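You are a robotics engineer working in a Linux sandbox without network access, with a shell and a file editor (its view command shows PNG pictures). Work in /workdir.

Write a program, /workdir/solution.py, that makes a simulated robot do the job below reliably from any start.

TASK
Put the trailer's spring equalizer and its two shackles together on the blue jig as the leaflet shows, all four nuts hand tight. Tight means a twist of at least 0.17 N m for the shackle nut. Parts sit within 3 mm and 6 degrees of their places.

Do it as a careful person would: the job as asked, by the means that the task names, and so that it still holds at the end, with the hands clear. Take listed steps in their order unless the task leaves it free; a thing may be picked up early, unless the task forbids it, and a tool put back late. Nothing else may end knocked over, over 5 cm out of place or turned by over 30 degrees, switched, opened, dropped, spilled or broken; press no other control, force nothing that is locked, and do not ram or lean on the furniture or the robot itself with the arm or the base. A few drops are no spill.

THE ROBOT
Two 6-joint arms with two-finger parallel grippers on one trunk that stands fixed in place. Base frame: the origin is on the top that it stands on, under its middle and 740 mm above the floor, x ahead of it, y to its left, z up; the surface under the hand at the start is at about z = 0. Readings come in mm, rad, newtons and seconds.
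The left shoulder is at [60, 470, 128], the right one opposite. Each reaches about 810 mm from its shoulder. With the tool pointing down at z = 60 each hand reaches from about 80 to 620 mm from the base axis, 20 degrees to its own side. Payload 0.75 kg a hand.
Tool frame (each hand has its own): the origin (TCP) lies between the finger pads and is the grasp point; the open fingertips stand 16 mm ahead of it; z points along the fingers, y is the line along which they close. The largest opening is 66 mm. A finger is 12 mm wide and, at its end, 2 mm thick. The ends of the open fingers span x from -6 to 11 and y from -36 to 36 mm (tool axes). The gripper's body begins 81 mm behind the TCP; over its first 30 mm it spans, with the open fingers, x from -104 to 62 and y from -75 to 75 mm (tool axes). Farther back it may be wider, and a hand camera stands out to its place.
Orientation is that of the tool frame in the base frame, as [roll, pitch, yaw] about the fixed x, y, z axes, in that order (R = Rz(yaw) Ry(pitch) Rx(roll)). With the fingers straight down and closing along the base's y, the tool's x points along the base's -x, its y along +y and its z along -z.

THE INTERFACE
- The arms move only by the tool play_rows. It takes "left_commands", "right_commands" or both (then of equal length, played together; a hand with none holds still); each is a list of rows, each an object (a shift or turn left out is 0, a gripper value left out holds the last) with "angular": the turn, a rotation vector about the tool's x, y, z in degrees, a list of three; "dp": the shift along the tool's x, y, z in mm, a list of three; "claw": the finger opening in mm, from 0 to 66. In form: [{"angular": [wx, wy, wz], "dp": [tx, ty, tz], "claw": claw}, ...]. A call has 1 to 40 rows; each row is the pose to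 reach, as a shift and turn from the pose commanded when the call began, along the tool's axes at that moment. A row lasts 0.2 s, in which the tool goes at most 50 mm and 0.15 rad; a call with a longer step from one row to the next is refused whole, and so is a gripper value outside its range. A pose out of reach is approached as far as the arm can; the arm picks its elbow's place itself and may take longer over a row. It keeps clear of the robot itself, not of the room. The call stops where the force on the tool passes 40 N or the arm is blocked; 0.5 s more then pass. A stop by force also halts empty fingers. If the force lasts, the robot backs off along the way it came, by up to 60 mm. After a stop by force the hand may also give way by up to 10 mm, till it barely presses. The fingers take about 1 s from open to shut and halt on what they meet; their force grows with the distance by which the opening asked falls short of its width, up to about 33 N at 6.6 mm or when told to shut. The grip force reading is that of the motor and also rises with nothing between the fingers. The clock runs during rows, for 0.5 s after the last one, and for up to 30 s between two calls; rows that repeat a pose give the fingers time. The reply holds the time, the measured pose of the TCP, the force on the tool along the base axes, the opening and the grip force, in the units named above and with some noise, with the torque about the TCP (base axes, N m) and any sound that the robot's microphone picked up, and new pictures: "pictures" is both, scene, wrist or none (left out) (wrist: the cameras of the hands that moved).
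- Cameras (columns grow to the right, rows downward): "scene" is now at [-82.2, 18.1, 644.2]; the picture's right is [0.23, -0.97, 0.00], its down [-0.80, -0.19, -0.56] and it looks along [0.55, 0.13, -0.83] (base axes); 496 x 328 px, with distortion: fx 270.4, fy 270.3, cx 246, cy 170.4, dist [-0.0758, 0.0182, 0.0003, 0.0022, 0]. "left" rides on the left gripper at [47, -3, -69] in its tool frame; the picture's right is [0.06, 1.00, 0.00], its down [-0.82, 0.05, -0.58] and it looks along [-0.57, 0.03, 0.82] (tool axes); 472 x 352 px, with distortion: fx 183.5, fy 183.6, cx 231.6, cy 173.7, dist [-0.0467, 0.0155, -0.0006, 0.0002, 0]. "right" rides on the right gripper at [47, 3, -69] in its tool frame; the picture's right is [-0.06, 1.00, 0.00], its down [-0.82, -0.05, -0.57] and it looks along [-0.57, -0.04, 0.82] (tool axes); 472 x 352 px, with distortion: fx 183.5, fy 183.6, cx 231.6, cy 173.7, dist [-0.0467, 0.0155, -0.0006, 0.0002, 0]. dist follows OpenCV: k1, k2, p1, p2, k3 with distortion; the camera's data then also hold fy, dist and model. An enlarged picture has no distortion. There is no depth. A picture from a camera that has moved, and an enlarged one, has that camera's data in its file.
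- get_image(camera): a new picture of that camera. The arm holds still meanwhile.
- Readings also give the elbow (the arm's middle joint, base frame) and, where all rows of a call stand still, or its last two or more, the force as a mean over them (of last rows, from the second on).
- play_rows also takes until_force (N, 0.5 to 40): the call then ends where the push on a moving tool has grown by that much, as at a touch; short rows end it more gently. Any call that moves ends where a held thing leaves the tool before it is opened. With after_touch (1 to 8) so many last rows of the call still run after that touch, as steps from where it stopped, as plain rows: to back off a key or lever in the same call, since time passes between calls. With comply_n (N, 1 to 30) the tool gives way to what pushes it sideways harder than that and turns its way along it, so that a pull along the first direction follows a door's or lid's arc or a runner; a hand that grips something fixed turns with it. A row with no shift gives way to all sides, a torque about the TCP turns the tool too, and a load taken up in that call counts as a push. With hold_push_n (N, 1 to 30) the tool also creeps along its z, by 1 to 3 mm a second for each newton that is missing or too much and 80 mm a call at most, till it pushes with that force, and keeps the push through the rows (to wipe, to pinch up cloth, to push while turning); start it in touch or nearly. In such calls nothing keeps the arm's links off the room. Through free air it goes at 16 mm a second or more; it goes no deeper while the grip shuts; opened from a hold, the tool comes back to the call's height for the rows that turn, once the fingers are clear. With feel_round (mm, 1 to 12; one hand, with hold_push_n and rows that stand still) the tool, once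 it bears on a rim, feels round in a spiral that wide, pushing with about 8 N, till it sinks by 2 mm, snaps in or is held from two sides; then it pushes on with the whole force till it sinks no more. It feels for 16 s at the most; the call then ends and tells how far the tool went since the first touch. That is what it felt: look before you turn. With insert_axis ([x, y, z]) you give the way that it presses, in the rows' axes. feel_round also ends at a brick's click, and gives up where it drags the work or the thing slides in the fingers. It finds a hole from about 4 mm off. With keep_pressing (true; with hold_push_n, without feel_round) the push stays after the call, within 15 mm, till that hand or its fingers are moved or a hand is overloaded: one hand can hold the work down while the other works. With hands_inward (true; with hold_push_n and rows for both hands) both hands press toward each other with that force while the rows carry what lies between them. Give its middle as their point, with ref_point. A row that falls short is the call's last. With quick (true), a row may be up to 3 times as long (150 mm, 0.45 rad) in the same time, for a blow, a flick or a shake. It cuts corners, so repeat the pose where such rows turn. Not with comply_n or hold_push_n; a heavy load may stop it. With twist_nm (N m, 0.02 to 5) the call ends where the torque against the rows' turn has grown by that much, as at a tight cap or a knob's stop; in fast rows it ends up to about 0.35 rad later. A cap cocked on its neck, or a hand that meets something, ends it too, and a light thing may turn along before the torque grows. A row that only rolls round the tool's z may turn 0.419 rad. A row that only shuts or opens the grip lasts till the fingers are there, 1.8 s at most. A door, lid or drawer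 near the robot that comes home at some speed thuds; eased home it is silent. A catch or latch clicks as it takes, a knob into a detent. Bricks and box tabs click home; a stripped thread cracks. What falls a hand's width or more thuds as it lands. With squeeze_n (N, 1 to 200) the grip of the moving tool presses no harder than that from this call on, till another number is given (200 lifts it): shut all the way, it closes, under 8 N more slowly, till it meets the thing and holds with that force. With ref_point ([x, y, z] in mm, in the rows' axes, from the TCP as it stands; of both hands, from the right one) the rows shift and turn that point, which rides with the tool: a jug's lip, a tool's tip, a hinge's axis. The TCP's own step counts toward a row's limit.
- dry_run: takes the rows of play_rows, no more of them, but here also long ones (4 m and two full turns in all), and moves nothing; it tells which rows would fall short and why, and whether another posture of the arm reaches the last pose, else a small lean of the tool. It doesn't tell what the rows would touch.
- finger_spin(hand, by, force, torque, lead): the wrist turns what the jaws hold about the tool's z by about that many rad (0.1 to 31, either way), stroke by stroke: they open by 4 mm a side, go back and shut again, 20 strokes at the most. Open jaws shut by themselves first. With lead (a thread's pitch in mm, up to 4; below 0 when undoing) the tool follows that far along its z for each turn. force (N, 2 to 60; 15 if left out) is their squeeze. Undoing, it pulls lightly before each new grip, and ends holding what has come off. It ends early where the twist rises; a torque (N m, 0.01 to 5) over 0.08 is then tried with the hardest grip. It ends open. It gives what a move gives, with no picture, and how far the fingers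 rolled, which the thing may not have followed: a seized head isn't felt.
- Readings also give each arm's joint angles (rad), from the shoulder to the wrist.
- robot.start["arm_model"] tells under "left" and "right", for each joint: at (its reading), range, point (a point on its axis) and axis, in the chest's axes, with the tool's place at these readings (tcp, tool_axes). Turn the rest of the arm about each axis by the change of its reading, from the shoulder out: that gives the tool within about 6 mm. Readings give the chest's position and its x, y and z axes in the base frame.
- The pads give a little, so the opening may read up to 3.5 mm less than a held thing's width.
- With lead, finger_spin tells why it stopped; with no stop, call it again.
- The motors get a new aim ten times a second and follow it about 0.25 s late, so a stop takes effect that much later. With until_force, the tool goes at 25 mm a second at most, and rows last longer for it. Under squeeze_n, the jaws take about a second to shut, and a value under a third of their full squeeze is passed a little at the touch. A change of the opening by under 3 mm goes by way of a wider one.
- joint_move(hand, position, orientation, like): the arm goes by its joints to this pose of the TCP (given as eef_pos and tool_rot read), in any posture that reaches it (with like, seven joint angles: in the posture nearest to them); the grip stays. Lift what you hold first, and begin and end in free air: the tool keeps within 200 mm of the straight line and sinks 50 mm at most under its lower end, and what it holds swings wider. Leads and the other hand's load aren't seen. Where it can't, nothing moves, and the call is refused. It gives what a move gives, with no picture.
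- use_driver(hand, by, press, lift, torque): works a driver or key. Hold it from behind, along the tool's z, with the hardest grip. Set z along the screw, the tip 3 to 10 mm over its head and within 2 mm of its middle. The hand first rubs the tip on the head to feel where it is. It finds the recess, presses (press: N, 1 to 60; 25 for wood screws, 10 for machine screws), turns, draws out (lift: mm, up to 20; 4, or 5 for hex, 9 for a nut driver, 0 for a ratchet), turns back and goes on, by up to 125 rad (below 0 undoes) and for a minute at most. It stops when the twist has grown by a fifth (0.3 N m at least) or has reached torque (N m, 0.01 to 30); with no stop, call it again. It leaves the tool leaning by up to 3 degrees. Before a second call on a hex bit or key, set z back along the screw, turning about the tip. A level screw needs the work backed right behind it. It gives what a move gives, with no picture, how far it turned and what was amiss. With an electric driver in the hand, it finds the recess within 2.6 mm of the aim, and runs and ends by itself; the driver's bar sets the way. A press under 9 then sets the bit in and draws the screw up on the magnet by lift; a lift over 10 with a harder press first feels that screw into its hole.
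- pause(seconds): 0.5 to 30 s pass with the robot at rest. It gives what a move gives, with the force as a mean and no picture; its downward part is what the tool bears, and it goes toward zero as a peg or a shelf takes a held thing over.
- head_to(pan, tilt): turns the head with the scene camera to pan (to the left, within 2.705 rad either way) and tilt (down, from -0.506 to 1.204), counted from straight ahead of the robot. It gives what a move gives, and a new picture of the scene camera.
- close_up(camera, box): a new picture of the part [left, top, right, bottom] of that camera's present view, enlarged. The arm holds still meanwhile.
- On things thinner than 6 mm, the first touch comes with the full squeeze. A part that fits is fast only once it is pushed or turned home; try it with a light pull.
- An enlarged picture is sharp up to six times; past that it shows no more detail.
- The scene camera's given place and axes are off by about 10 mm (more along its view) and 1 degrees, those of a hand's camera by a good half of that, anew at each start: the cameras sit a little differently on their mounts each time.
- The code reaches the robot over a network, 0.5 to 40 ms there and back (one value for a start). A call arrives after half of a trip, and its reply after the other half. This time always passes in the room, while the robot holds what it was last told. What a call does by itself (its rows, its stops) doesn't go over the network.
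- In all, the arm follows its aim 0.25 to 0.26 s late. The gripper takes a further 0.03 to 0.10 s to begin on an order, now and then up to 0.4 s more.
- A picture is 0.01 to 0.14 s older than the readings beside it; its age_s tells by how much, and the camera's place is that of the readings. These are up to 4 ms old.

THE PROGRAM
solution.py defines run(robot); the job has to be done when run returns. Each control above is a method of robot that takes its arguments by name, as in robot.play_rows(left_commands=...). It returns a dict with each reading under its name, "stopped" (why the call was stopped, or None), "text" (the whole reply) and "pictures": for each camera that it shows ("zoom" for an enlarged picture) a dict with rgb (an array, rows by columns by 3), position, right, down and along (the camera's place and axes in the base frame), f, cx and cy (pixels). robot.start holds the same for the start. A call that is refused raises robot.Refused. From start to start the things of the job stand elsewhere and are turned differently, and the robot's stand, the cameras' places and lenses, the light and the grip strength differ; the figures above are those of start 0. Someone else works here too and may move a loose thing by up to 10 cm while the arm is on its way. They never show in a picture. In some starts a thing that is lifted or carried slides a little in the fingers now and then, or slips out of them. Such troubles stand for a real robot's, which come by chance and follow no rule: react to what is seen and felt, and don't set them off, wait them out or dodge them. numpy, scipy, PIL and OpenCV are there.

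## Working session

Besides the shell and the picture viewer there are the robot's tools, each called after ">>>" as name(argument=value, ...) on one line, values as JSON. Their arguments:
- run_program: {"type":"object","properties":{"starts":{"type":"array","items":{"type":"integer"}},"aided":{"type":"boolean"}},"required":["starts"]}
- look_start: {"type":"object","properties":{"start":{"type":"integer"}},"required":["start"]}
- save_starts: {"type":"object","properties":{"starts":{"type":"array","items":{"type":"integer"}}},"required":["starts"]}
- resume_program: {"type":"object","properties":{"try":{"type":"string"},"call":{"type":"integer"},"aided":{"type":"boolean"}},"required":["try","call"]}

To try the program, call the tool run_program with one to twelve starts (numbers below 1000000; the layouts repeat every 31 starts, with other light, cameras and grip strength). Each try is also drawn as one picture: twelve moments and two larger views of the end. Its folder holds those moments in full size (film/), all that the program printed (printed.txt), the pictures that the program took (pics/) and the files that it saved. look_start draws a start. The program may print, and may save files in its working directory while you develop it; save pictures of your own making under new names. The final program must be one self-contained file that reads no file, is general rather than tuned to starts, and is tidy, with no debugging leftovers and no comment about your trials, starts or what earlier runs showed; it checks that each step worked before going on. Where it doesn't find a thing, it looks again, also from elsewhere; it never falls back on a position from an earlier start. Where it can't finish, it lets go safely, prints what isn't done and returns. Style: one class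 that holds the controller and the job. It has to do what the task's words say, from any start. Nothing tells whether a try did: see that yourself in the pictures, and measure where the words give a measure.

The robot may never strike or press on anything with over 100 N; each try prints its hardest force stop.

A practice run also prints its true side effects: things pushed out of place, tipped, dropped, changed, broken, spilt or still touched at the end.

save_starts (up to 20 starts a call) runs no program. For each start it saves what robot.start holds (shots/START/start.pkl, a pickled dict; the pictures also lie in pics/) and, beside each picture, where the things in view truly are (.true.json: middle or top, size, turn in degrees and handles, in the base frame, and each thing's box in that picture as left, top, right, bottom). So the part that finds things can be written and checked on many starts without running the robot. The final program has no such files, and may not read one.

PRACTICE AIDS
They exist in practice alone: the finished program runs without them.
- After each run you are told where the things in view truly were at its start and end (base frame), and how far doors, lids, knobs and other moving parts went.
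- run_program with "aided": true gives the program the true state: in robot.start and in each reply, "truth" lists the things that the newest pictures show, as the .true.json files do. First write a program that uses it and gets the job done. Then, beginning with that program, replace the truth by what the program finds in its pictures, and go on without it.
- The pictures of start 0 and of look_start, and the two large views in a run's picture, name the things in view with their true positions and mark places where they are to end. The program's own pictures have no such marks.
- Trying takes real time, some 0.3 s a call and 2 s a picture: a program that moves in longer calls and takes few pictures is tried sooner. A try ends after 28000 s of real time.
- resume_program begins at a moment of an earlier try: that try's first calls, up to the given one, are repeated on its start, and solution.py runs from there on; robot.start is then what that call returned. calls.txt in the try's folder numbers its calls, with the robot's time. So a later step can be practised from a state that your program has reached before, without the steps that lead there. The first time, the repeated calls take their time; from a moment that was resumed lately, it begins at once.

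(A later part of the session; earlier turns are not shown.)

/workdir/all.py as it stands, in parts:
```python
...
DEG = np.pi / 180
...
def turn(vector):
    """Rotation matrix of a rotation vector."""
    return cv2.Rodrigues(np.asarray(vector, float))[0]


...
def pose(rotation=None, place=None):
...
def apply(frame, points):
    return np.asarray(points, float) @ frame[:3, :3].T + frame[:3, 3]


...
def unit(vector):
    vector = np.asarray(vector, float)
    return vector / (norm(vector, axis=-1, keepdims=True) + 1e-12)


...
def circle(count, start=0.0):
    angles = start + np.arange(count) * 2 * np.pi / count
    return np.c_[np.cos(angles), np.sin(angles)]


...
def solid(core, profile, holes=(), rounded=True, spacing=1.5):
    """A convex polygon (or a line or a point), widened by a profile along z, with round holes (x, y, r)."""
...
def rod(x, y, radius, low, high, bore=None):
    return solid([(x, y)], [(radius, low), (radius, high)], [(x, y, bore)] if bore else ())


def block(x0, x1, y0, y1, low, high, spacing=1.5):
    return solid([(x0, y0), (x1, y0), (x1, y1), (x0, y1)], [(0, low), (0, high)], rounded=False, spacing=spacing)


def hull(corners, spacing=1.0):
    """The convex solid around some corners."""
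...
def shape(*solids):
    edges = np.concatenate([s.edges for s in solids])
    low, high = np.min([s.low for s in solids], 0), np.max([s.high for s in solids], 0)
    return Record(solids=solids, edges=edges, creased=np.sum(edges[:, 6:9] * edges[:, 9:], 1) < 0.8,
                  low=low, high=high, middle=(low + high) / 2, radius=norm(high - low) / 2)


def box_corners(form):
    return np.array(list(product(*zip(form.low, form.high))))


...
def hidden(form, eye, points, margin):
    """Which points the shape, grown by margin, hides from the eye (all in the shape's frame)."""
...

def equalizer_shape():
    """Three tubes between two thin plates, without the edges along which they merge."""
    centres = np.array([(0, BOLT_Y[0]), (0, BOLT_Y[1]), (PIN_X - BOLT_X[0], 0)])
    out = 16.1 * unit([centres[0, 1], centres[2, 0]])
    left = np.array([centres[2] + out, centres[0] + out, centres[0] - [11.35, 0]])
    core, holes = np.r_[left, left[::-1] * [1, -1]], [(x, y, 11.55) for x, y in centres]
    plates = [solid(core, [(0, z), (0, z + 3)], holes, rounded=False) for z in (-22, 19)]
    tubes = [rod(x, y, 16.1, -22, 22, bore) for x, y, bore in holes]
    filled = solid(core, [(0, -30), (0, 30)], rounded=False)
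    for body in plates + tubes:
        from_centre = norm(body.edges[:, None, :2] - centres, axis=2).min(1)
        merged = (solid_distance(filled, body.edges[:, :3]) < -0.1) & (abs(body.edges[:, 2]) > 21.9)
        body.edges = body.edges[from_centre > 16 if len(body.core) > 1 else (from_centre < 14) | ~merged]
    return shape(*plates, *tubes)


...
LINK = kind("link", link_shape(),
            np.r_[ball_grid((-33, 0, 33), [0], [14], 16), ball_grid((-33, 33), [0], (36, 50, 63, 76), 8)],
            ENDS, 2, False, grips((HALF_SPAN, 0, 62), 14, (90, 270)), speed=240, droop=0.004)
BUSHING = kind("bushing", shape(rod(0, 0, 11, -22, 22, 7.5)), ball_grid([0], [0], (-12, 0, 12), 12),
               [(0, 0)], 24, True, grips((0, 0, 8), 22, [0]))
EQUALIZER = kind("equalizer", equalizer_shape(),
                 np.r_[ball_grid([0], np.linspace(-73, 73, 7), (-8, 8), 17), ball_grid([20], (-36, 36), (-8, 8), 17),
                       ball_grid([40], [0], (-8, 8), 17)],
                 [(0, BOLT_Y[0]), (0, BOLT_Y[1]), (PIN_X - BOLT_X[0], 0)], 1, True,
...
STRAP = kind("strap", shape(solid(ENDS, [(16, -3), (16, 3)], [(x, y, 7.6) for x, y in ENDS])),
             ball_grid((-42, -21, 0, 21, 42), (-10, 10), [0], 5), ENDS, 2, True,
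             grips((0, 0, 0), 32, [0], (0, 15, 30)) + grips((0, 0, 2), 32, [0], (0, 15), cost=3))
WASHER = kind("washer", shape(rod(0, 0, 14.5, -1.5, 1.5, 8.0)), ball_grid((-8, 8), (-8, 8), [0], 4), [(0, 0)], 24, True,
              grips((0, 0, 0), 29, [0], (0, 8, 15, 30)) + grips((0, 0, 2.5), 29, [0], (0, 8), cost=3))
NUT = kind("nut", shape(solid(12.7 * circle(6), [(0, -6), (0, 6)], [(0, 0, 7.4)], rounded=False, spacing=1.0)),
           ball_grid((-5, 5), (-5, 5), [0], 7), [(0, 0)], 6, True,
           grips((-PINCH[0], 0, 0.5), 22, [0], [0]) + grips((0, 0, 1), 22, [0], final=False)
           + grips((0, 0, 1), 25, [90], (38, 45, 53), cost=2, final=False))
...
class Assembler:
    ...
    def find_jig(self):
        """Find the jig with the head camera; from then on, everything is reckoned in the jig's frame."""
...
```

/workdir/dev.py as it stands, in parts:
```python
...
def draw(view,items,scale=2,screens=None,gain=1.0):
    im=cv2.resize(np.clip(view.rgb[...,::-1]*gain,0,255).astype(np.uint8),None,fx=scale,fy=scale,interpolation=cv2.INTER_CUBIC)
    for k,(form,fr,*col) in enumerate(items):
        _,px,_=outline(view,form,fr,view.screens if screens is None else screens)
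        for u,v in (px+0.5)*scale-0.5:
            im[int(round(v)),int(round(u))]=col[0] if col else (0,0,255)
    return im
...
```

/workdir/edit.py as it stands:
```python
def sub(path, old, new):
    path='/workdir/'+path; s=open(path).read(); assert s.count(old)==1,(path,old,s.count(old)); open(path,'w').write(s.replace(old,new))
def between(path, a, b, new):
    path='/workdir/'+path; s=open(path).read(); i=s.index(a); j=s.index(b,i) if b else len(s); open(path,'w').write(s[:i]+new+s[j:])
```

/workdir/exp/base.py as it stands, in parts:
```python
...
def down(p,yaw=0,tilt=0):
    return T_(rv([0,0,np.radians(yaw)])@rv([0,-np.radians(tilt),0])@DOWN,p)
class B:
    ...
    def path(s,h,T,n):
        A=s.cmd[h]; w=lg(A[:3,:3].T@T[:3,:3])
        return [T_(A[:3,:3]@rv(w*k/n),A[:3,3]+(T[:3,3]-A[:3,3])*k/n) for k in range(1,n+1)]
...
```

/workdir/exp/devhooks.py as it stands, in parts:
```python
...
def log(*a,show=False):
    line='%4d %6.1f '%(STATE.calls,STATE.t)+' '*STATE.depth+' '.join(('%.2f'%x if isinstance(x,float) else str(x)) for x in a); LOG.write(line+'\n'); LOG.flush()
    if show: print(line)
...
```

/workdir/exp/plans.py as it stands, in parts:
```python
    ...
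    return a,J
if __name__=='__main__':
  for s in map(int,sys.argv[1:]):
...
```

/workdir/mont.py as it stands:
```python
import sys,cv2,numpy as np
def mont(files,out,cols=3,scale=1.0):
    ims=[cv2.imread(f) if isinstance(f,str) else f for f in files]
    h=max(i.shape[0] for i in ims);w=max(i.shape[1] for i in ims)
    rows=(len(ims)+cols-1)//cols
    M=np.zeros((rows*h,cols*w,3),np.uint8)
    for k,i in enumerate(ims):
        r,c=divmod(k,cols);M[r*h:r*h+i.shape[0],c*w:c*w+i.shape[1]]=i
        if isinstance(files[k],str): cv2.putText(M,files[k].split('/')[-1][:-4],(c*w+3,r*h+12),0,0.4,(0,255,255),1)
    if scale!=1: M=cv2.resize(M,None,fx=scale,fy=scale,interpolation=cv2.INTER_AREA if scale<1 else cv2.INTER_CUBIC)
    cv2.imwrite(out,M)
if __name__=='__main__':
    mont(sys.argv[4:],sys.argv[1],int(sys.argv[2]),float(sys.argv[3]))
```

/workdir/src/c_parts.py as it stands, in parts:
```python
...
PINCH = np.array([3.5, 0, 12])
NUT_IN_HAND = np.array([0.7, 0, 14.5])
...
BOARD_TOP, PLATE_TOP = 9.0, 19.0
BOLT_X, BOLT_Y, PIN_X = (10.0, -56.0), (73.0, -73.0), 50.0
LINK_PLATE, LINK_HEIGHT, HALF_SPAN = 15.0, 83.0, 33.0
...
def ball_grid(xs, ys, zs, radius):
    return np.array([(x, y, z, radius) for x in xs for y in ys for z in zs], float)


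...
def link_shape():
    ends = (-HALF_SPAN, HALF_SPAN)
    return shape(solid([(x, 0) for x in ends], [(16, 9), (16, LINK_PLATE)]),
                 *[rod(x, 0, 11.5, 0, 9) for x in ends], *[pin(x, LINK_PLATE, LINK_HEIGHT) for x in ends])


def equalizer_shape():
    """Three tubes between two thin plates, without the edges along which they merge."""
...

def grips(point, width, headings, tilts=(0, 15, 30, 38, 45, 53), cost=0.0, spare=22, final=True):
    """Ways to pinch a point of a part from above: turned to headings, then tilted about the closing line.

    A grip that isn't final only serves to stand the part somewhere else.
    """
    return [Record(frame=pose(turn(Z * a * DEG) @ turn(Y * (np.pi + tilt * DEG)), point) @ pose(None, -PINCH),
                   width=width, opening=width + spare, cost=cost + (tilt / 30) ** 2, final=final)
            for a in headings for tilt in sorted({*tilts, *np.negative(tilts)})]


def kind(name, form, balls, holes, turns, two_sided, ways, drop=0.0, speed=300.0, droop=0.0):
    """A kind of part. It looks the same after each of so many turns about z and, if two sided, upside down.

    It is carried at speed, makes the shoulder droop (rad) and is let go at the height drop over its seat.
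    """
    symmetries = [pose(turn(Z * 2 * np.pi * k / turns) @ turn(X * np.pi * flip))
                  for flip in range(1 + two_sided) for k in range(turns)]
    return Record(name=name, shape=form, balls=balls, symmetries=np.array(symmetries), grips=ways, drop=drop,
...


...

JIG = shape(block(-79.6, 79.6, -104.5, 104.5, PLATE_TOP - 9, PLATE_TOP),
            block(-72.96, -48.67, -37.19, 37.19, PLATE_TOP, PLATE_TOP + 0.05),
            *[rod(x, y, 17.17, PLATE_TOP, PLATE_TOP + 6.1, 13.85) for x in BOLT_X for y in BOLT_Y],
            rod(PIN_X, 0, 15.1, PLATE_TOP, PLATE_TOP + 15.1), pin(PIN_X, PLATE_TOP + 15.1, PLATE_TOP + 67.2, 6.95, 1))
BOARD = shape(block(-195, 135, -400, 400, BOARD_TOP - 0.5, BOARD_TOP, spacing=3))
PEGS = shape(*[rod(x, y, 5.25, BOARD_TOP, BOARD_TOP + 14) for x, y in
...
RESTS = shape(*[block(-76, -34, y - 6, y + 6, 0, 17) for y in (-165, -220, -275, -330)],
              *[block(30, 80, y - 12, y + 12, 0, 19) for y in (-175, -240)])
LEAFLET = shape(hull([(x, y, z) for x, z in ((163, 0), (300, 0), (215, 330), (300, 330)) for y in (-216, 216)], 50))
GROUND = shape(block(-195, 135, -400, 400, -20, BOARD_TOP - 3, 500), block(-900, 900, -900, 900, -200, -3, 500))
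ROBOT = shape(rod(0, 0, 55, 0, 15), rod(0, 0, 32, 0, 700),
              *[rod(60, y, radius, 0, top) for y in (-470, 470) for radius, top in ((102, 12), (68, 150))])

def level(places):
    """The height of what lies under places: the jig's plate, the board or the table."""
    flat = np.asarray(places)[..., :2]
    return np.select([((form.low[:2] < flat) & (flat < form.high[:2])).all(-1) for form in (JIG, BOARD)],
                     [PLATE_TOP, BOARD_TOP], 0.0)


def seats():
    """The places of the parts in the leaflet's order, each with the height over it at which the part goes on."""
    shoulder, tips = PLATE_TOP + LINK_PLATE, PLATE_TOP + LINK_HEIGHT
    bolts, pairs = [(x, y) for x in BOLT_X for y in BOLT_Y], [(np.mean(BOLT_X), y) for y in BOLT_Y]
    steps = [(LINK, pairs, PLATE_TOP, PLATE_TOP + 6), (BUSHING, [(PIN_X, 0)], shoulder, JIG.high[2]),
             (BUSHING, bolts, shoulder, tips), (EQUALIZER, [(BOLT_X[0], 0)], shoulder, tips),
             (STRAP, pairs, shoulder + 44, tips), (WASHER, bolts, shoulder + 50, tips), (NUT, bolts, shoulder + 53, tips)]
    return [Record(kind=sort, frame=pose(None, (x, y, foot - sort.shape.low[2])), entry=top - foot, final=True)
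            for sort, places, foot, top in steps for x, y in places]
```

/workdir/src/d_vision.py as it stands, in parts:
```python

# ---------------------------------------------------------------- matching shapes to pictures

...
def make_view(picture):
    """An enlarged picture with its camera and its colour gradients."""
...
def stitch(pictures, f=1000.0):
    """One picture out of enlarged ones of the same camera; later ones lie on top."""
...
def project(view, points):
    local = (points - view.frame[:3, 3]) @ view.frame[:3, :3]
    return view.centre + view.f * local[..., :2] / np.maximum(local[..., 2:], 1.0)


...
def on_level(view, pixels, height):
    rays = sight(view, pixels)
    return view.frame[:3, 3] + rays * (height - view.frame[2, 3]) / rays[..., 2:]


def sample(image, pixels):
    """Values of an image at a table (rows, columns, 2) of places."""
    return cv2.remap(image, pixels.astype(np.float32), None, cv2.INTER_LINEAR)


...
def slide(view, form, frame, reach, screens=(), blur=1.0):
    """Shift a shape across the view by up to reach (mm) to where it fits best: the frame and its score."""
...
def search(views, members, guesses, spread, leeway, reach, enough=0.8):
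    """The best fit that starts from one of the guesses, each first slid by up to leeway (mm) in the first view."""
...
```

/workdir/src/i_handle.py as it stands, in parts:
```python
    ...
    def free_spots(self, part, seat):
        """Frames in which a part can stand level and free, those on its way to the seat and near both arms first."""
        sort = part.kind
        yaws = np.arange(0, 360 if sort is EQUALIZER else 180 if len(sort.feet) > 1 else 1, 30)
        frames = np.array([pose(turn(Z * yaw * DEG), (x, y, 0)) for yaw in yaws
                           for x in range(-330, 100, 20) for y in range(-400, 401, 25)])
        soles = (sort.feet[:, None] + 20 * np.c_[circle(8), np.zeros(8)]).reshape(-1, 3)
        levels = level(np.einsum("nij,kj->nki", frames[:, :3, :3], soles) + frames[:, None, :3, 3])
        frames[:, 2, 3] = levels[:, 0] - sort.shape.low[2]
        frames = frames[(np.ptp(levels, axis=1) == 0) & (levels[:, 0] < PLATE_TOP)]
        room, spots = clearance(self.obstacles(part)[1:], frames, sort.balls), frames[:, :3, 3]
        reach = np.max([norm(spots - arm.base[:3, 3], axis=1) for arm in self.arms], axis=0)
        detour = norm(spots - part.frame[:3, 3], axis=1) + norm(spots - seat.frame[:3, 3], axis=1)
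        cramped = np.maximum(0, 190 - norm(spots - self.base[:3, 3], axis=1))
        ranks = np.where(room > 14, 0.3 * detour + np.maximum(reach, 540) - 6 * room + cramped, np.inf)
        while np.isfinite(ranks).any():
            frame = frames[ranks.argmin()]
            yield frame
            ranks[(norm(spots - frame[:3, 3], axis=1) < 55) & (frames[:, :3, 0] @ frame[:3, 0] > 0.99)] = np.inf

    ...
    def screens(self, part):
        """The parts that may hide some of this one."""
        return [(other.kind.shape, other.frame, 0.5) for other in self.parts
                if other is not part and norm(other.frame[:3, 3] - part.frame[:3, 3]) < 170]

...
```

View /workdir/pics/a.png

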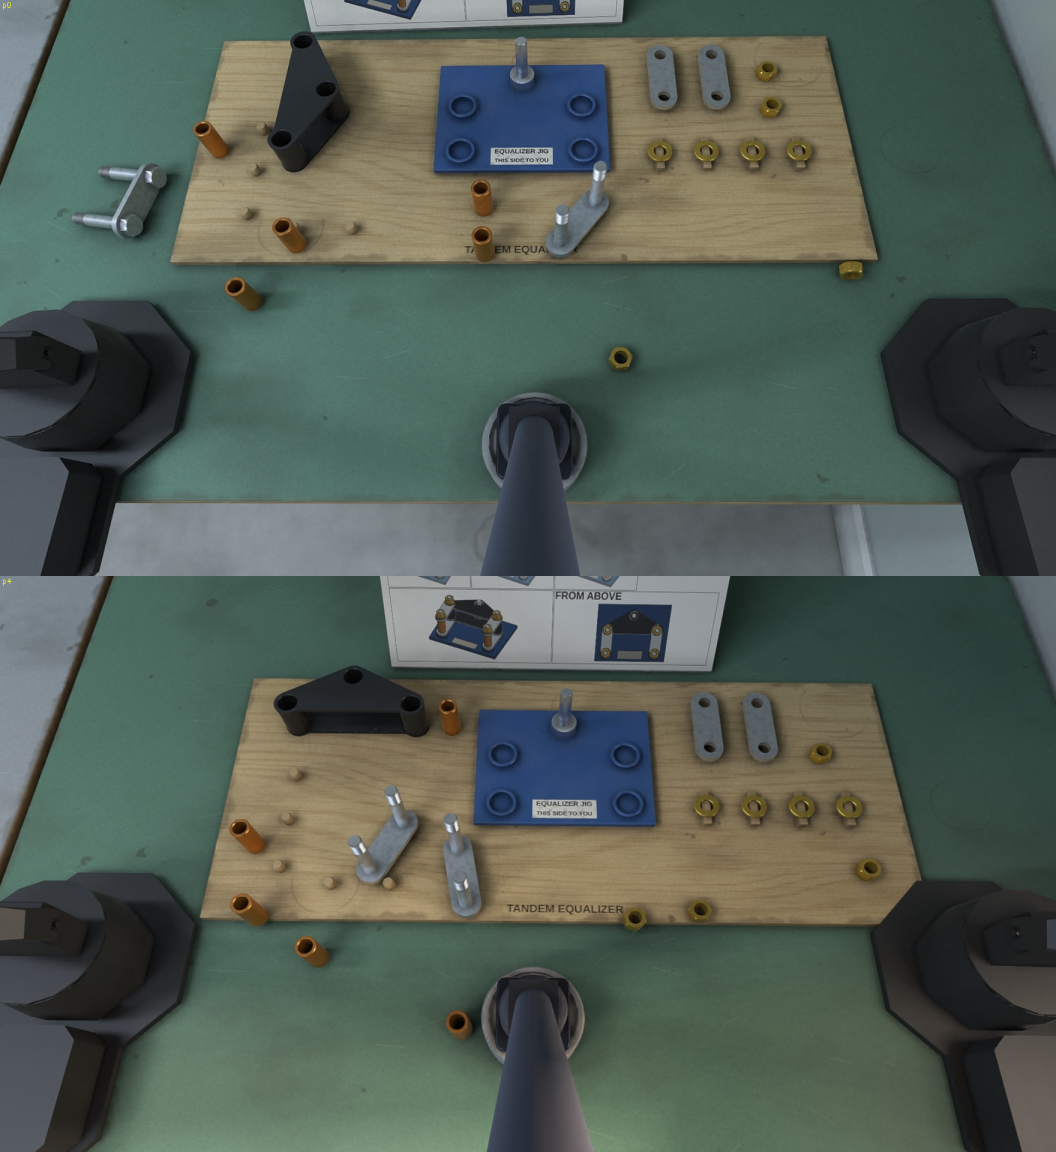

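```bash
cd /workdir && sed -i 's/HEAD_POSES = .*/HEAD_POSES = [(0, 1.1), (0.6, 1.0), (-0.6, 1.0)]/' src/e_arm.py && cat > exp/pano.py <<'E'
from dev import *
KIND={'link':LINK,'bushing':BUSHING,'equalizer':EQUALIZER,'strap':STRAP,'washer':WASHER,'nut':NUT}
STARTS=(0,1,3,4,5,6,8,13,14,15)
class Fake:
    def __init__(s,n):
        s.P,T,L=pickle.load(open(f'runs/021_start{n}/data.pkl','rb')); s.start=pickle.load(open(f'shots/{n}/start.pkl','rb')); s.queue=s.P[:2]+[s.P[0]]+s.P[-12:]; s.T=[]
        for t in T:
            if not any(norm(np.array(t['centre'])-o['centre'])<3 for o in s.T): s.T.append(t)
        s.J=np.array(max([t['centre'] for t in s.T if 'strap' in t['name']],key=lambda c:c[1]))*[1,1,0]+[-55,175,0]
        for t in s.T: t['at']=t['centre']-s.J; t['kind']=KIND[t['name'].split()[-1]]
    def head_to(s,**k): return s.start
    def close_up(s,**k): return {'pictures':{'zoom':s.queue.pop(0)}}
def load(n):
    r=Fake(n); a=Assembler(r); a.find_jig(); v=make_view(stitch(r.queue)); v.frame=a.head@v.frame
    return a,v,r
if __name__=='__main__':
  im=np.full((500,1100,3),255,np.uint8); col=dict(link=(255,0,0),strap=(255,200,0),bushing=(0,0,255),washer=(0,200,200),nut=(0,160,0),equalizer=(0,0,0),board=(150,180,220),mat=(170,220,170),plate=(255,0,255))
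  for s in STARTS:
    a,v,r=load(s); L=np.log(v.rgb+8)
    def grid(x0,x1,y0,y1,z): return project(v,np.array([(x,y,z) for x in np.linspace(x0,x1,6) for y in np.linspace(y0,y1,14)]))
    ref=np.median(sample(L,grid(-185,125,-390,390,9)[None])[0],0); out=[('board',c) for c in sample(L,np.r_[grid(-185,125,-390,-120,9),grid(-185,125,120,390,9)][None])[0][::3]]+[('mat',c) for c in sample(L,grid(-280,-210,-250,250,0)[None])[0][::4]]+[('plate',c) for c in sample(L,grid(-40,30,-40,40,19)[None])[0][::20]]
    for t in r.T:
        k=t['kind']
        if t['tilt']>3: continue
        fr=pose(turn(Z*(t['yaw']+(90 if k is not NUT else 0))*DEG),t['at'])@pose(None,{'link':[0,0,-41.5],'equalizer':[-20,0,0]}.get(k.name,[0,0,0]))
        fr,_=slide(v,k.shape,fr,6); px=project(v,apply(fr,box_corners(k.shape))); g=np.array(list(product(*np.linspace(px.min(0),px.max(0),16).T)))
        m=hidden(k.shape,apply(inv(fr),v.frame[:3,3]),apply(inv(fr),on_level(v,g,-5)),-.7); out.append((k.name,np.median(sample(L,g[m][None])[0],0)))
    for n,c in out:
        R,G,B=c-ref; sz=1 if n in('board','mat','plate') else 3
        cv2.circle(im,(int(300+(R-G)*350),int(250-(G-B)*220)),sz,col[n],1); cv2.circle(im,(int(950+(R+G+B)/3*220),int(250-(G-B)*220)),sz,col[n],1)
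    print(s,len(r.T),np.exp(ref).round()-8,end='; ')
  for y in (-1,-.5,0,.5,1): cv2.putText(im,str(y),(0,int(254-y*220)),0,.4,(0,0,0))
  for x in (-.5,0,.5): cv2.putText(im,str(x),(int(295+x*350),495),0,.4,(0,0,0))
  for x in (-1.5,-1,-.5,0,.5): cv2.putText(im,str(x),(int(945+x*220),495),0,.4,(0,0,0))
  cv2.imwrite('pics/a.png',im)
E
./py exp/pano.py
```

```text
0 16 [130. 119.  95.]; 1 16 [111. 109.  90.]; 3 16 [148. 134.  99.]; 4 16 [117. 104.  84.]; 5 16 [138. 125.  99.]; 6 16 [117. 103.  80.]; 8 16 [134. 103.  78.]; 13 16 [141. 125.  98.]; 14 16 [155. 137. 107.]; 15 16 [157. 137. 110.]; 
```

View /workdir/pics/a.png

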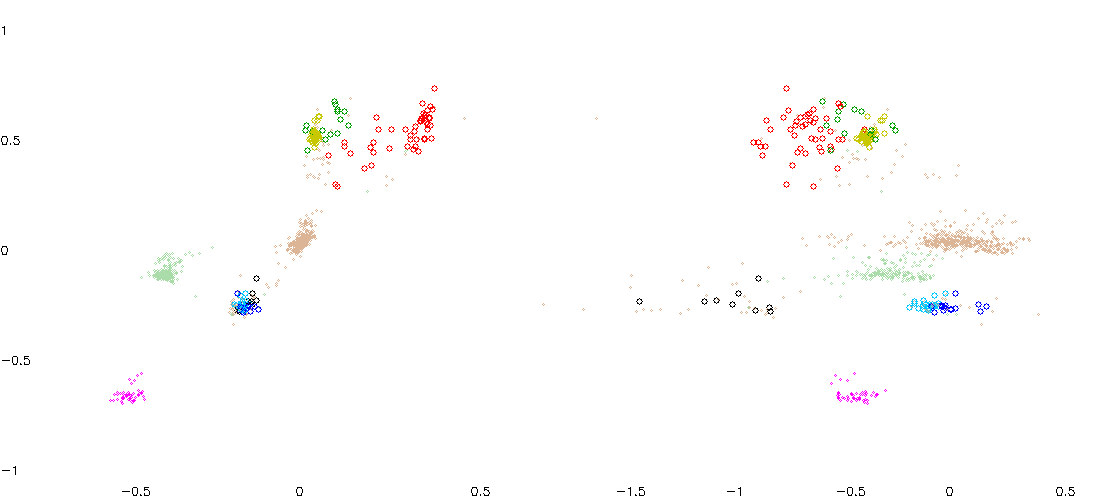

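```bash
cd /workdir && python3 - <<'E'
from edit import *
c='src/c_parts.py'
between(c,'def kind(','JIG = shape','''def kind(name, colour, form, balls, holes, turns, two_sided, ways, lying=None, drop=0.0, speed=300.0, droop=0.0):
    """A kind of part. It looks the same after each of so many turns about z and, if two sided, upside down.

    It rests upright or tipped about x by the angle lying. It is carried at speed, makes the shoulder droop (rad)
    and is let go at the height drop over its seat.
    """
    symmetries = [pose(turn(Z * 2 * np.pi * k / turns) @ turn(X * np.pi * flip))
                  for flip in range(1 + two_sided) for k in range(turns)]
    rests = [turn(Z * yaw * DEG) for yaw in range(0, 360 // turns, 15)]
    if lying:
        rests += [turn(Z * yaw * DEG) @ turn(X * lying * DEG) for yaw in range(0, 180 if two_sided else 360, 15)]
    return Record(name=name, colour=colour, shape=form, balls=balls, symmetries=np.array(symmetries), rests=rests,
                  grips=ways, drop=drop, speed=speed, droop=droop, feet=np.array([(x, y, form.low[2]) for x, y in holes]))


ENDS = [(-HALF_SPAN, 0), (HALF_SPAN, 0)]
LINK = kind("link", "steel", link_shape(),
            np.r_[ball_grid((-33, 0, 33), [0], [14], 16), ball_grid((-33, 33), [0], (36, 50, 63, 76), 8)],
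            ENDS, 2, False, grips((HALF_SPAN, 0, 62), 14, (90, 270)), lying=98, speed=240, droop=0.004)
BUSHING = kind("bushing", "yellow", shape(rod(0, 0, 11, -22, 22, 7.5)), ball_grid([0], [0], (-12, 0, 12), 12),
               [(0, 0)], 24, True, grips((0, 0, 8), 22, [0]), lying=90)
EQUALIZER = kind("equalizer", "black", equalizer_shape(),
                 np.r_[ball_grid([0], np.linspace(-73, 73, 7), (-8, 8), 17), ball_grid([20], (-36, 36), (-8, 8), 17),
                       ball_grid([40], [0], (-8, 8), 17)],
                 [(0, BOLT_Y[0]), (0, BOLT_Y[1]), (PIN_X - BOLT_X[0], 0)], 1, True,
                 grips((10, 0, 15), 43, (90, 270), (0, 8, 15), spare=9), drop=25, speed=190, droop=0.016)
STRAP = kind("strap", "steel", shape(solid(ENDS, [(16, -3), (16, 3)], [(x, y, 7.6) for x, y in ENDS])),
             ball_grid((-42, -21, 0, 21, 42), (-10, 10), [0], 5), ENDS, 2, True,
             grips((0, 0, 0), 32, [0], (0, 15, 30)) + grips((0, 0, 2), 32, [0], (0, 15), cost=3))
WASHER = kind("washer", "yellow", shape(rod(0, 0, 14.5, -1.5, 1.5, 8.0)), ball_grid((-8, 8), (-8, 8), [0], 4),
              [(0, 0)], 24, True, grips((0, 0, 0), 29, [0], (0, 8, 15, 30)) + grips((0, 0, 2.5), 29, [0], (0, 8), cost=3))
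NUT = kind("nut", "yellow", nut_shape(), ball_grid((-5, 5), (-5, 5), [0], 7), [(0, 0)], 6, True,
           grips((NUT_IN_HAND[0] - PINCH[0], 0, 1), 22, [0], [0]) + grips((0, 0, 1), 22, [0], final=False)
           + grips((0, 0, 1), 25, [90], (38, 45, 53), cost=2, final=False), lying=90)
KINDS = [LINK, BUSHING, EQUALIZER, STRAP, WASHER, NUT]

''')
sub(c,'def grips(','''def nut_shape(chamfer=1.0):
    """A hexagon whose corners are turned off towards its round faces."""
    prism = solid(12.7 * circle(6), [(0, -6), (0, 6)], [(0, 0, 7.4)], rounded=False, spacing=1.0)
    core = rod(0, 0, 10.9, -6, 6)
    core.edges = core.edges[abs(core.edges[:, 2]) > 5.99]
    beyond = np.maximum(0, norm(prism.edges[:, :2], axis=1) - 11)
    prism.edges[:, 2] *= 1 - chamfer * beyond / 6
    return shape(prism, core)


def grips(''')
between(c,'def level','def seats','''def level(places):
    """The height of what lies under places: a rest, the jig's plate, the board or the table."""
    flat = np.asarray(places)[..., :2]
    blocks = [*RESTS.solids, JIG.solids[0], BOARD]
    return np.select([((b.low[:2] < flat) & (flat < b.high[:2])).all(-1) for b in blocks], [b.high[2] for b in blocks], 0.0)


''')
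sub('src/i_handle.py','(levels[:, 0] < PLATE_TOP)','(levels[:, 0] <= BOARD_TOP)')
E
cat > src/d_wsurvey.py <<'E'


# ---------------------------------------------------------------- finding loose parts

def colour_masks(view):
    """Which pixels show black paint, bright steel, and brass or bronze, judged against the board's wood."""
    logs = np.log(view.rgb + 8)
    wood = project(view, ball_grid(range(-185, 130, 20), range(-390, 400, 20), [BOARD_TOP], 0)[:, :3])
    wood = wood[((wood > 0) & (wood < view.size - 1)).all(1)]
    red, green, blue = np.moveaxis(logs - np.median(sample(logs, wood[None])[0], axis=0), 2, 0)
    from_grey = np.hypot(red - green + 0.15, green - blue + 0.24)
    return {"black": (from_grey < 0.2) & (green < -0.6), "steel": (from_grey < 0.14) & (green > -0.75),
            "yellow": (red - blue > 0.3) & (red - green > -0.12)}


def silhouette(view, form, frame):
    """The pixels that a shape covers: a small mask and its top left corner in the view."""
    rims = [cv2.convexHull(project(view, apply(frame, body.edges[:, :3])).astype(np.float32)) for body in form.solids]
    corners = np.concatenate(rims)[:, 0].clip(-300, view.size + 300)
    low = np.floor(corners.min(0)).astype(int)
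    mask = np.zeros(np.ceil(corners.max(0) - low + 1).astype(int)[::-1], np.float32)
    for rim in rims:
        cv2.fillConvexPoly(mask, np.round((rim - low) * 8).astype(np.int32), 1, shift=3)
    return mask, low


def covered(view, things, margin):
    """The pixels that shapes cover, with a margin in pixels."""
    canvas = np.zeros(view.size[::-1], np.float32)
    for form, frame, *_ in things:
        mask, low = silhouette(view, form, frame)
        canvas += cv2.warpAffine(mask, np.c_[np.eye(2), low], canvas.shape[::-1], flags=cv2.INTER_NEAREST)
    return cv2.dilate(canvas, np.ones((2 * margin + 1,) * 2)) > 0


def rested(form, rotation, eye, middle):
    """The frame of a shape that is moved along the line from the eye through its middle till it lies on the ground."""
    ray, rim = (middle - eye) / (middle - eye)[2], (form.edges[::3, :3] - form.middle) @ rotation[:3, :3].T
    middle = eye + ray * (level(middle) - rim[:, 2].min() - eye[2])
    for _ in range(3):
        middle = middle + ray * (level(middle + 0.9 * rim) - (middle + rim)[:, 2]).max()
    return pose(rotation, middle - rotation[:3, :3] @ form.middle)


def uneven(form, frame):
    """Whether a shape lies at a step of the ground, where it may lean."""
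    return np.ptp(level(apply(frame, form.middle + 1.2 * (form.edges[::3, :3] - form.middle)))) > 0


def overlap(view, form, frame, evidence, reach):
    """Shift a shape by up to reach (pixels) to where it covers most evidence: its middle, that sum and its area."""
    mask, low = silhouette(view, form, frame)
    window = cv2.warpAffine(evidence, np.c_[np.eye(2), reach - low], np.add(mask.shape[::-1], 2 * reach).tolist())
    _, total, _, where = cv2.minMaxLoc(cv2.matchTemplate(window, mask, cv2.TM_CCORR))
    middle = apply(frame, form.middle)
    return on_level(view, project(view, middle) + where - reach, middle[2]), total, mask.sum()


def explain(view, sort, blob, evidence):
    """The pose in which a part of this kind fits a patch of its colour best, with its scores."""
    form, eye = sort.shape, view.frame[:3, 3]
    pixels = np.argwhere(blob)[:, ::-1]
    reach, options = int(np.ptp(pixels, axis=0).max() / 2), []
    for rotation in sort.rests:
        frame = rested(form, rotation, eye, on_level(view, pixels.mean(0), 20))
        middle, total, area = overlap(view, form, frame, evidence, reach)
        if total > 0.2 * area:
            options.append((total, rested(form, rotation, eye, middle)))
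    best = Record(merit=0.0)
    for _, frame in sorted(options, key=lambda option: -option[0])[:4]:
        leans = [(0, 0)] + (list(0.45 * circle(4)) if sort in (NUT, WASHER) and uneven(form, frame) else [])
        for lean in leans:
            start = rested(form, turn([*lean, 0]) @ frame[:3, :3], eye, apply(frame, form.middle))
            local, tip = pose(start, -start[:3, :3] @ form.middle), 0.12 if any(lean) else 0.03 if uneven(form, frame) else 0.004
            found = search([view], [(form, local)], [start @ inv(local)], (4, 4, 0.5, tip, tip, 0.2), 4, 1 + form.radius / 14)
            found.frame = found.frame @ local
            _, total, area = overlap(view, form, found.frame, evidence, 0)
            found.merit = found.score + 0.5 * total / np.sqrt(area * np.clip(len(pixels), area, 2 * area)) - 0.04 * any(lean)
            best = max(best, found, key=lambda option: option.merit)
    best.kind, best.seat = sort, None
    return best


def find_parts(view, sorts, table):
    """Whatever looks like a part of these kinds on the table, the surest first. The view's screens are left out."""
    masks, found = colour_masks(view), []
    open_ground = covered(view, [table], 0) & ~covered(view, view.screens, 4)
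    background = open_ground & ~np.any(list(masks.values()), axis=0)
    for colour, mask in masks.items():
        left, candidates = (mask & open_ground).astype(np.uint8), [sort for sort in sorts if sort.colour == colour]
        while candidates:
            left = cv2.morphologyEx(left, cv2.MORPH_OPEN, np.ones((3, 3)))
            contours = cv2.findContours(cv2.morphologyEx(left, cv2.MORPH_CLOSE, np.ones((5, 5))),
                                        cv2.RETR_EXTERNAL, cv2.CHAIN_APPROX_SIMPLE)[0]
            largest = max(contours, key=cv2.contourArea, default=None)
            if largest is None or cv2.contourArea(largest) < SMALLEST_PATCH[colour]:
                break
            blob = cv2.drawContours(np.zeros_like(left), [largest], 0, 1, cv2.FILLED) > 0
            evidence = np.where(blob | (left > 0), 1, -1.0 * background).astype(np.float32)
            part = max((explain(view, sort, blob, evidence) for sort in candidates), key=lambda option: option.merit)
            if part.merit > 0.65 and part.count > 25:
                found.append(part)
                view.screens = view.screens + [(part.kind.shape, part.frame, 0.5)]
                taken = covered(view, view.screens[-1:], 3)
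                blob = taken if (taken & (left > 0)).any() else blob
            left[blob] = 0
    return sorted(found, key=lambda part: -part.merit)
E
python3 - <<'E'
import sys; sys.path.insert(0,'/workdir')
from edit import *
sub('src/d_wsurvey.py','def colour_masks','SMALLEST_PATCH = {"black": 2500, "steel": 700, "yellow": 180}  # pixels\n\n\ndef colour_masks')
sub('src/c_parts.py','ROBOT = shape','TABLE = shape(block(-80, 720, -620, 620, -1, 0, 100))\nROBOT = shape')
E
cat > exp/surv.py <<'E'
from pano import *
for s in map(int,sys.argv[1:]):
    a,v,r=load(s); t0=time.time(); v.screens=[(JIG_TOP,np.eye(4),.5),(LEAFLET,np.eye(4),0),(ROBOT,a.base,0)]
    F=find_parts(v,KINDS,(TABLE,a.base)); out=[]; T=list(r.T); E=[]
    for p in F:
        m=apply(p.frame,p.kind.shape.middle); t=min([t for t in T if t['kind'] is p.kind],key=lambda t:norm(t['at']-m),default=None)
        tilt=np.arccos(abs(p.frame[2,2]).clip(0,1))/DEG
        if t is None or norm(t['at']-m)>15: out.append('FALSE %s %.2f %.2f %s'%(p.kind.name,p.merit,p.score,(m+r.J).astype(int))); continue
        T=[x for x in T if x is not t]; tt=min(t['tilt'],180-t['tilt']); E.append((norm(m-t['at']),p.merit))
        if norm(m-t['at'])>4 or abs(tilt-tt)>6 or p.merit<.9: out.append('%s %.2f %.2f %s tilt %d/%d'%(p.kind.name,p.merit,p.score,(m-t['at']).round().astype(int),tilt,tt))
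    print(s,'%.0fs'%(time.time()-t0),len(E),np.median(E,0),'; '.join(out),['MISS %s %s'%(t['kind'].name,t['centre']) for t in T])
    cv2.imwrite(f'pics/p{s}.png',draw(v,[(p.kind.shape,p.frame) for p in F],1,[],1.3))
E
python3 - <<'E'
import sys; sys.path.insert(0,'/workdir')
from edit import *
sub('src/c_parts.py','BOARD = shape','JIG_TOP = shape(JIG.solids[1], *JIG.solids[-2:])  # its label and its pin\nBOARD = shape')
E
(./py exp/surv.py 0 1 3 4 5 & ./py exp/surv.py 6 8 13 14 15; wait) 2>&1 | tail -12
```

```text
6 15s 13 [1.13 1.14] FALSE nut 1.27 0.81 [ 441 -432   15]; FALSE nut 1.24 0.85 [ 293 -484   15]; nut 0.94 0.49 [ 1 -1  1] tilt 89/25; bushing 0.88 0.76 [ 0 -1  0] tilt 0/0 ['MISS equalizer [534.0, 198.0, 31.0]', 'MISS link [240.0, -71.0, 51.0]', 'MISS bushing [240.0, 68.0, 31.0]']
8 7s 13 [0.89 1.15] FALSE nut 1.24 0.76 [ 185 -168   15]; nut 0.82 0.44 [-2  1  5] tilt 89/0 ['MISS bushing [192.0, 39.0, 31.0]', 'MISS bushing [387.0, 102.0, 31.0]', 'MISS nut [148.0, -26.0, 6.0]']
13 10s 13 [0.79 1.17] FALSE nut 1.26 0.84 [ 162 -337   14]; FALSE nut 1.10 0.77 [  53 -201    5]; FALSE strap 0.74 0.61 [ 563 -261    2] ['MISS bushing [187.0, 35.0, 31.0]', 'MISS nut [237.0, -11.0, 15.0]', 'MISS nut [185.0, -54.0, 15.0]']
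14 8s 14 [0.73 1.16] FALSE nut 1.24 0.79 [ 190 -396   15]; FALSE nut 1.18 0.74 [ 403 -384   15] ['MISS strap [410.0, -210.0, 22.0]', 'MISS nut [471.0, -122.0, 15.0]']
15 8s 9 [1.18 1.15] FALSE nut 1.12 0.80 [ 400 -515    6] ['MISS equalizer [494.0, 143.0, 31.0]', 'MISS link [383.0, 84.0, 51.0]', 'MISS bushing [399.0, 175.0, 31.0]', 'MISS bushing [342.0, 162.0, 31.0]', 'MISS bushing [226.0, -31.0, 31.0]', 'MISS bushing [276.0, -150.0, 31.0]', 'MISS nut [282.0, -6.0, 15.0]']
0 16s 13 [0.81 1.2 ] FALSE nut 1.24 0.78 [ 474 -295   15]; FALSE nut 1.17 0.86 [ 95 -90   5]; FALSE strap 0.72 0.59 [606 299   2] ['MISS link [252.0, -49.0, 51.0]', 'MISS bushing [278.0, 59.0, 31.0]', 'MISS bushing [219.0, 56.0, 31.0]']
1 11s 11 [1.08 1.14] FALSE nut 1.23 0.80 [ 372 -422   15]; FALSE nut 1.18 0.78 [ 171 -224   14]; FALSE strap 0.78 0.62 [ 554 -276    2] ['MISS link [441.0, 128.0, 51.0]', 'MISS strap [410.0, -210.0, 22.0]', 'MISS link [169.0, -63.0, 51.0]', 'MISS bushing [233.0, 20.0, 31.0]', 'MISS nut [152.0, 32.0, 11.0]']
3 10s 12 [0.88 1.16] FALSE nut 1.22 0.76 [ 247 -176   14]; FALSE nut 0.84 0.45 [ 113 -182   10] ['MISS link [201.0, -24.0, 51.0]', 'MISS bushing [425.0, 53.0, 31.0]', 'MISS bushing [202.0, 62.0, 31.0]', 'MISS bushing [100.0, 5.0, 22.0]']
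4 7s 14 [0.76 1.2 ] FALSE nut 1.25 0.81 [ 121 -180   14]; FALSE nut 1.21 0.77 [ 326 -346   15] ['MISS link [158.0, 79.0, 51.0]', 'MISS bushing [362.0, 103.0, 31.0]']
5 8s 16 [0.98 1.19] FALSE nut 1.14 0.82 [ 117 -130    5]; nut 0.88 0.55 [-1  1  5] tilt 65/30; link 0.88 0.66 [-1 -1  0] tilt 82/82; nut 0.74 0.48 [-3  0  2] tilt 64/31 []
```

```bash
cd /workdir && python3 - <<'E'
from edit import *
sub('src/c_parts.py','rod(0, 0, 32, 0, 700),','hull([(x - z / 4, y, z) for x, y in 30 * circle(8) for z in (0, 480)], 20),')
w='src/d_wsurvey.py'
between(w,'def uneven','def overlap','''def slope(form, frame):
    """The level axis about which a shape that lies at a step of the ground may lean; zero on even ground."""
    around = np.c_[circle(16), np.zeros(16)]
    heights = level(apply(frame, form.middle) + around * form.radius)
    return np.cross(unit(((heights - heights.mean()) @ around).round(3)), Z)


''')
between(w,'    best = Record(merit=0.0)','    best.kind, best.seat','''    ranked = [frame for _, frame in sorted(options, key=lambda option: -option[0])]
    upright = [frame for frame in ranked if frame[2, 2] > 0.5][:4 if sort is NUT else 3]
    starts = [(frame, 0) for frame in upright + [frame for frame in ranked if frame[2, 2] < 0.5][:3]]
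    if form.high[2] < 10:
        starts += [(frame, lean) for frame in upright if slope(form, frame).any() for lean in (0.3, 0.55)]
    best = Record(merit=0.0)
    for frame, lean in starts:
        start = rested(form, turn(lean * slope(form, frame)) @ frame[:3, :3], eye, apply(frame, form.middle))
        local, tip = pose(start, -start[:3, :3] @ form.middle), 0.1 if lean else 0.004
        found = search([view], [(form, local)], [start @ inv(local)], (4, 4, 0.5, tip, tip, 0.2), 5, 1 + form.radius / 14)
        found.frame = found.frame @ local
        _, total, area = overlap(view, form, found.frame, evidence, 0)
        found.merit = found.score + 0.5 * total / np.sqrt(area * np.clip(len(pixels), area, 2 * area)) - 0.05 * (lean > 0)
        best = max(best, found, key=lambda option: option.merit)
''')
sub(w,'(from_grey < 0.14) & (green > -0.75)','(from_grey < 0.12) & (green > -0.75)')
sub('exp/surv.py',"        if t is None or norm","        if p.kind is NUT and p.merit>1.05 and tilt<3 and (t is None or norm(t['at']-m)>15): E.append((0,p.merit)); continue\n        if t is None or norm")
E
(./py exp/surv.py 0 1 3 4 5 & ./py exp/surv.py 6 8 13 14 15; wait) 2>&1 | tail -12
```

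```text
6 9s 18 [0.8 1.2]  []
8 6s 17 [0.68 1.16] nut 1.11 0.77 [-3  0  7] tilt 0/0 ['MISS link [361.0, 436.0, 12.0]']
13 8s 17 [0.6  1.17] FALSE strap 0.85 0.55 [360 347  12]; equalizer 0.83 0.43 [4 1 0] tilt 0/6; FALSE strap 0.74 0.61 [ 563 -261    2] ['MISS link [352.0, 342.0, 51.0]']
14 8s 18 [0.7  1.16]  []
15 10s 18 [0.71 1.15]  []
0 9s 18 [0.64 1.19] FALSE strap 1.07 0.84 [560 256  10] []
1 11s 18 [0.69 1.15] FALSE strap 0.80 0.41 [ 555 -277    2] []
3 8s 18 [0.61 1.16]  []
4 7s 18 [0.53 1.19]  []
5 7s 18 [0.97 1.19]  []
```

```bash
cd /workdir && cat > exp/masks.py <<'E'
from pano import *
fs=[]
for s,c in ((8,(361,436,12)),(13,(352,342,51)),(13,(494,245,31)),(0,(560,256,10)),(1,(555,-277,2)),(8,(148,-26,6))):
    a,v,r=load(s); M=colour_masks(v); u,w=project(v,np.array(c)-r.J).astype(int); w=max(w,110); sl=np.s_[w-110:w+110,max(u-110,0):max(u-110,0)+220]
    im=cv2.imread(f'pics/p{s}.png')[sl]; m=(np.dstack([M['steel'],M['yellow'],M['black']])*255).astype(np.uint8)[sl]; fs.append(np.r_[im,m])
cv2.imwrite('pics/a.png',np.concatenate(fs,1))
E
./py exp/masks.py
```

```text
(no output)
```

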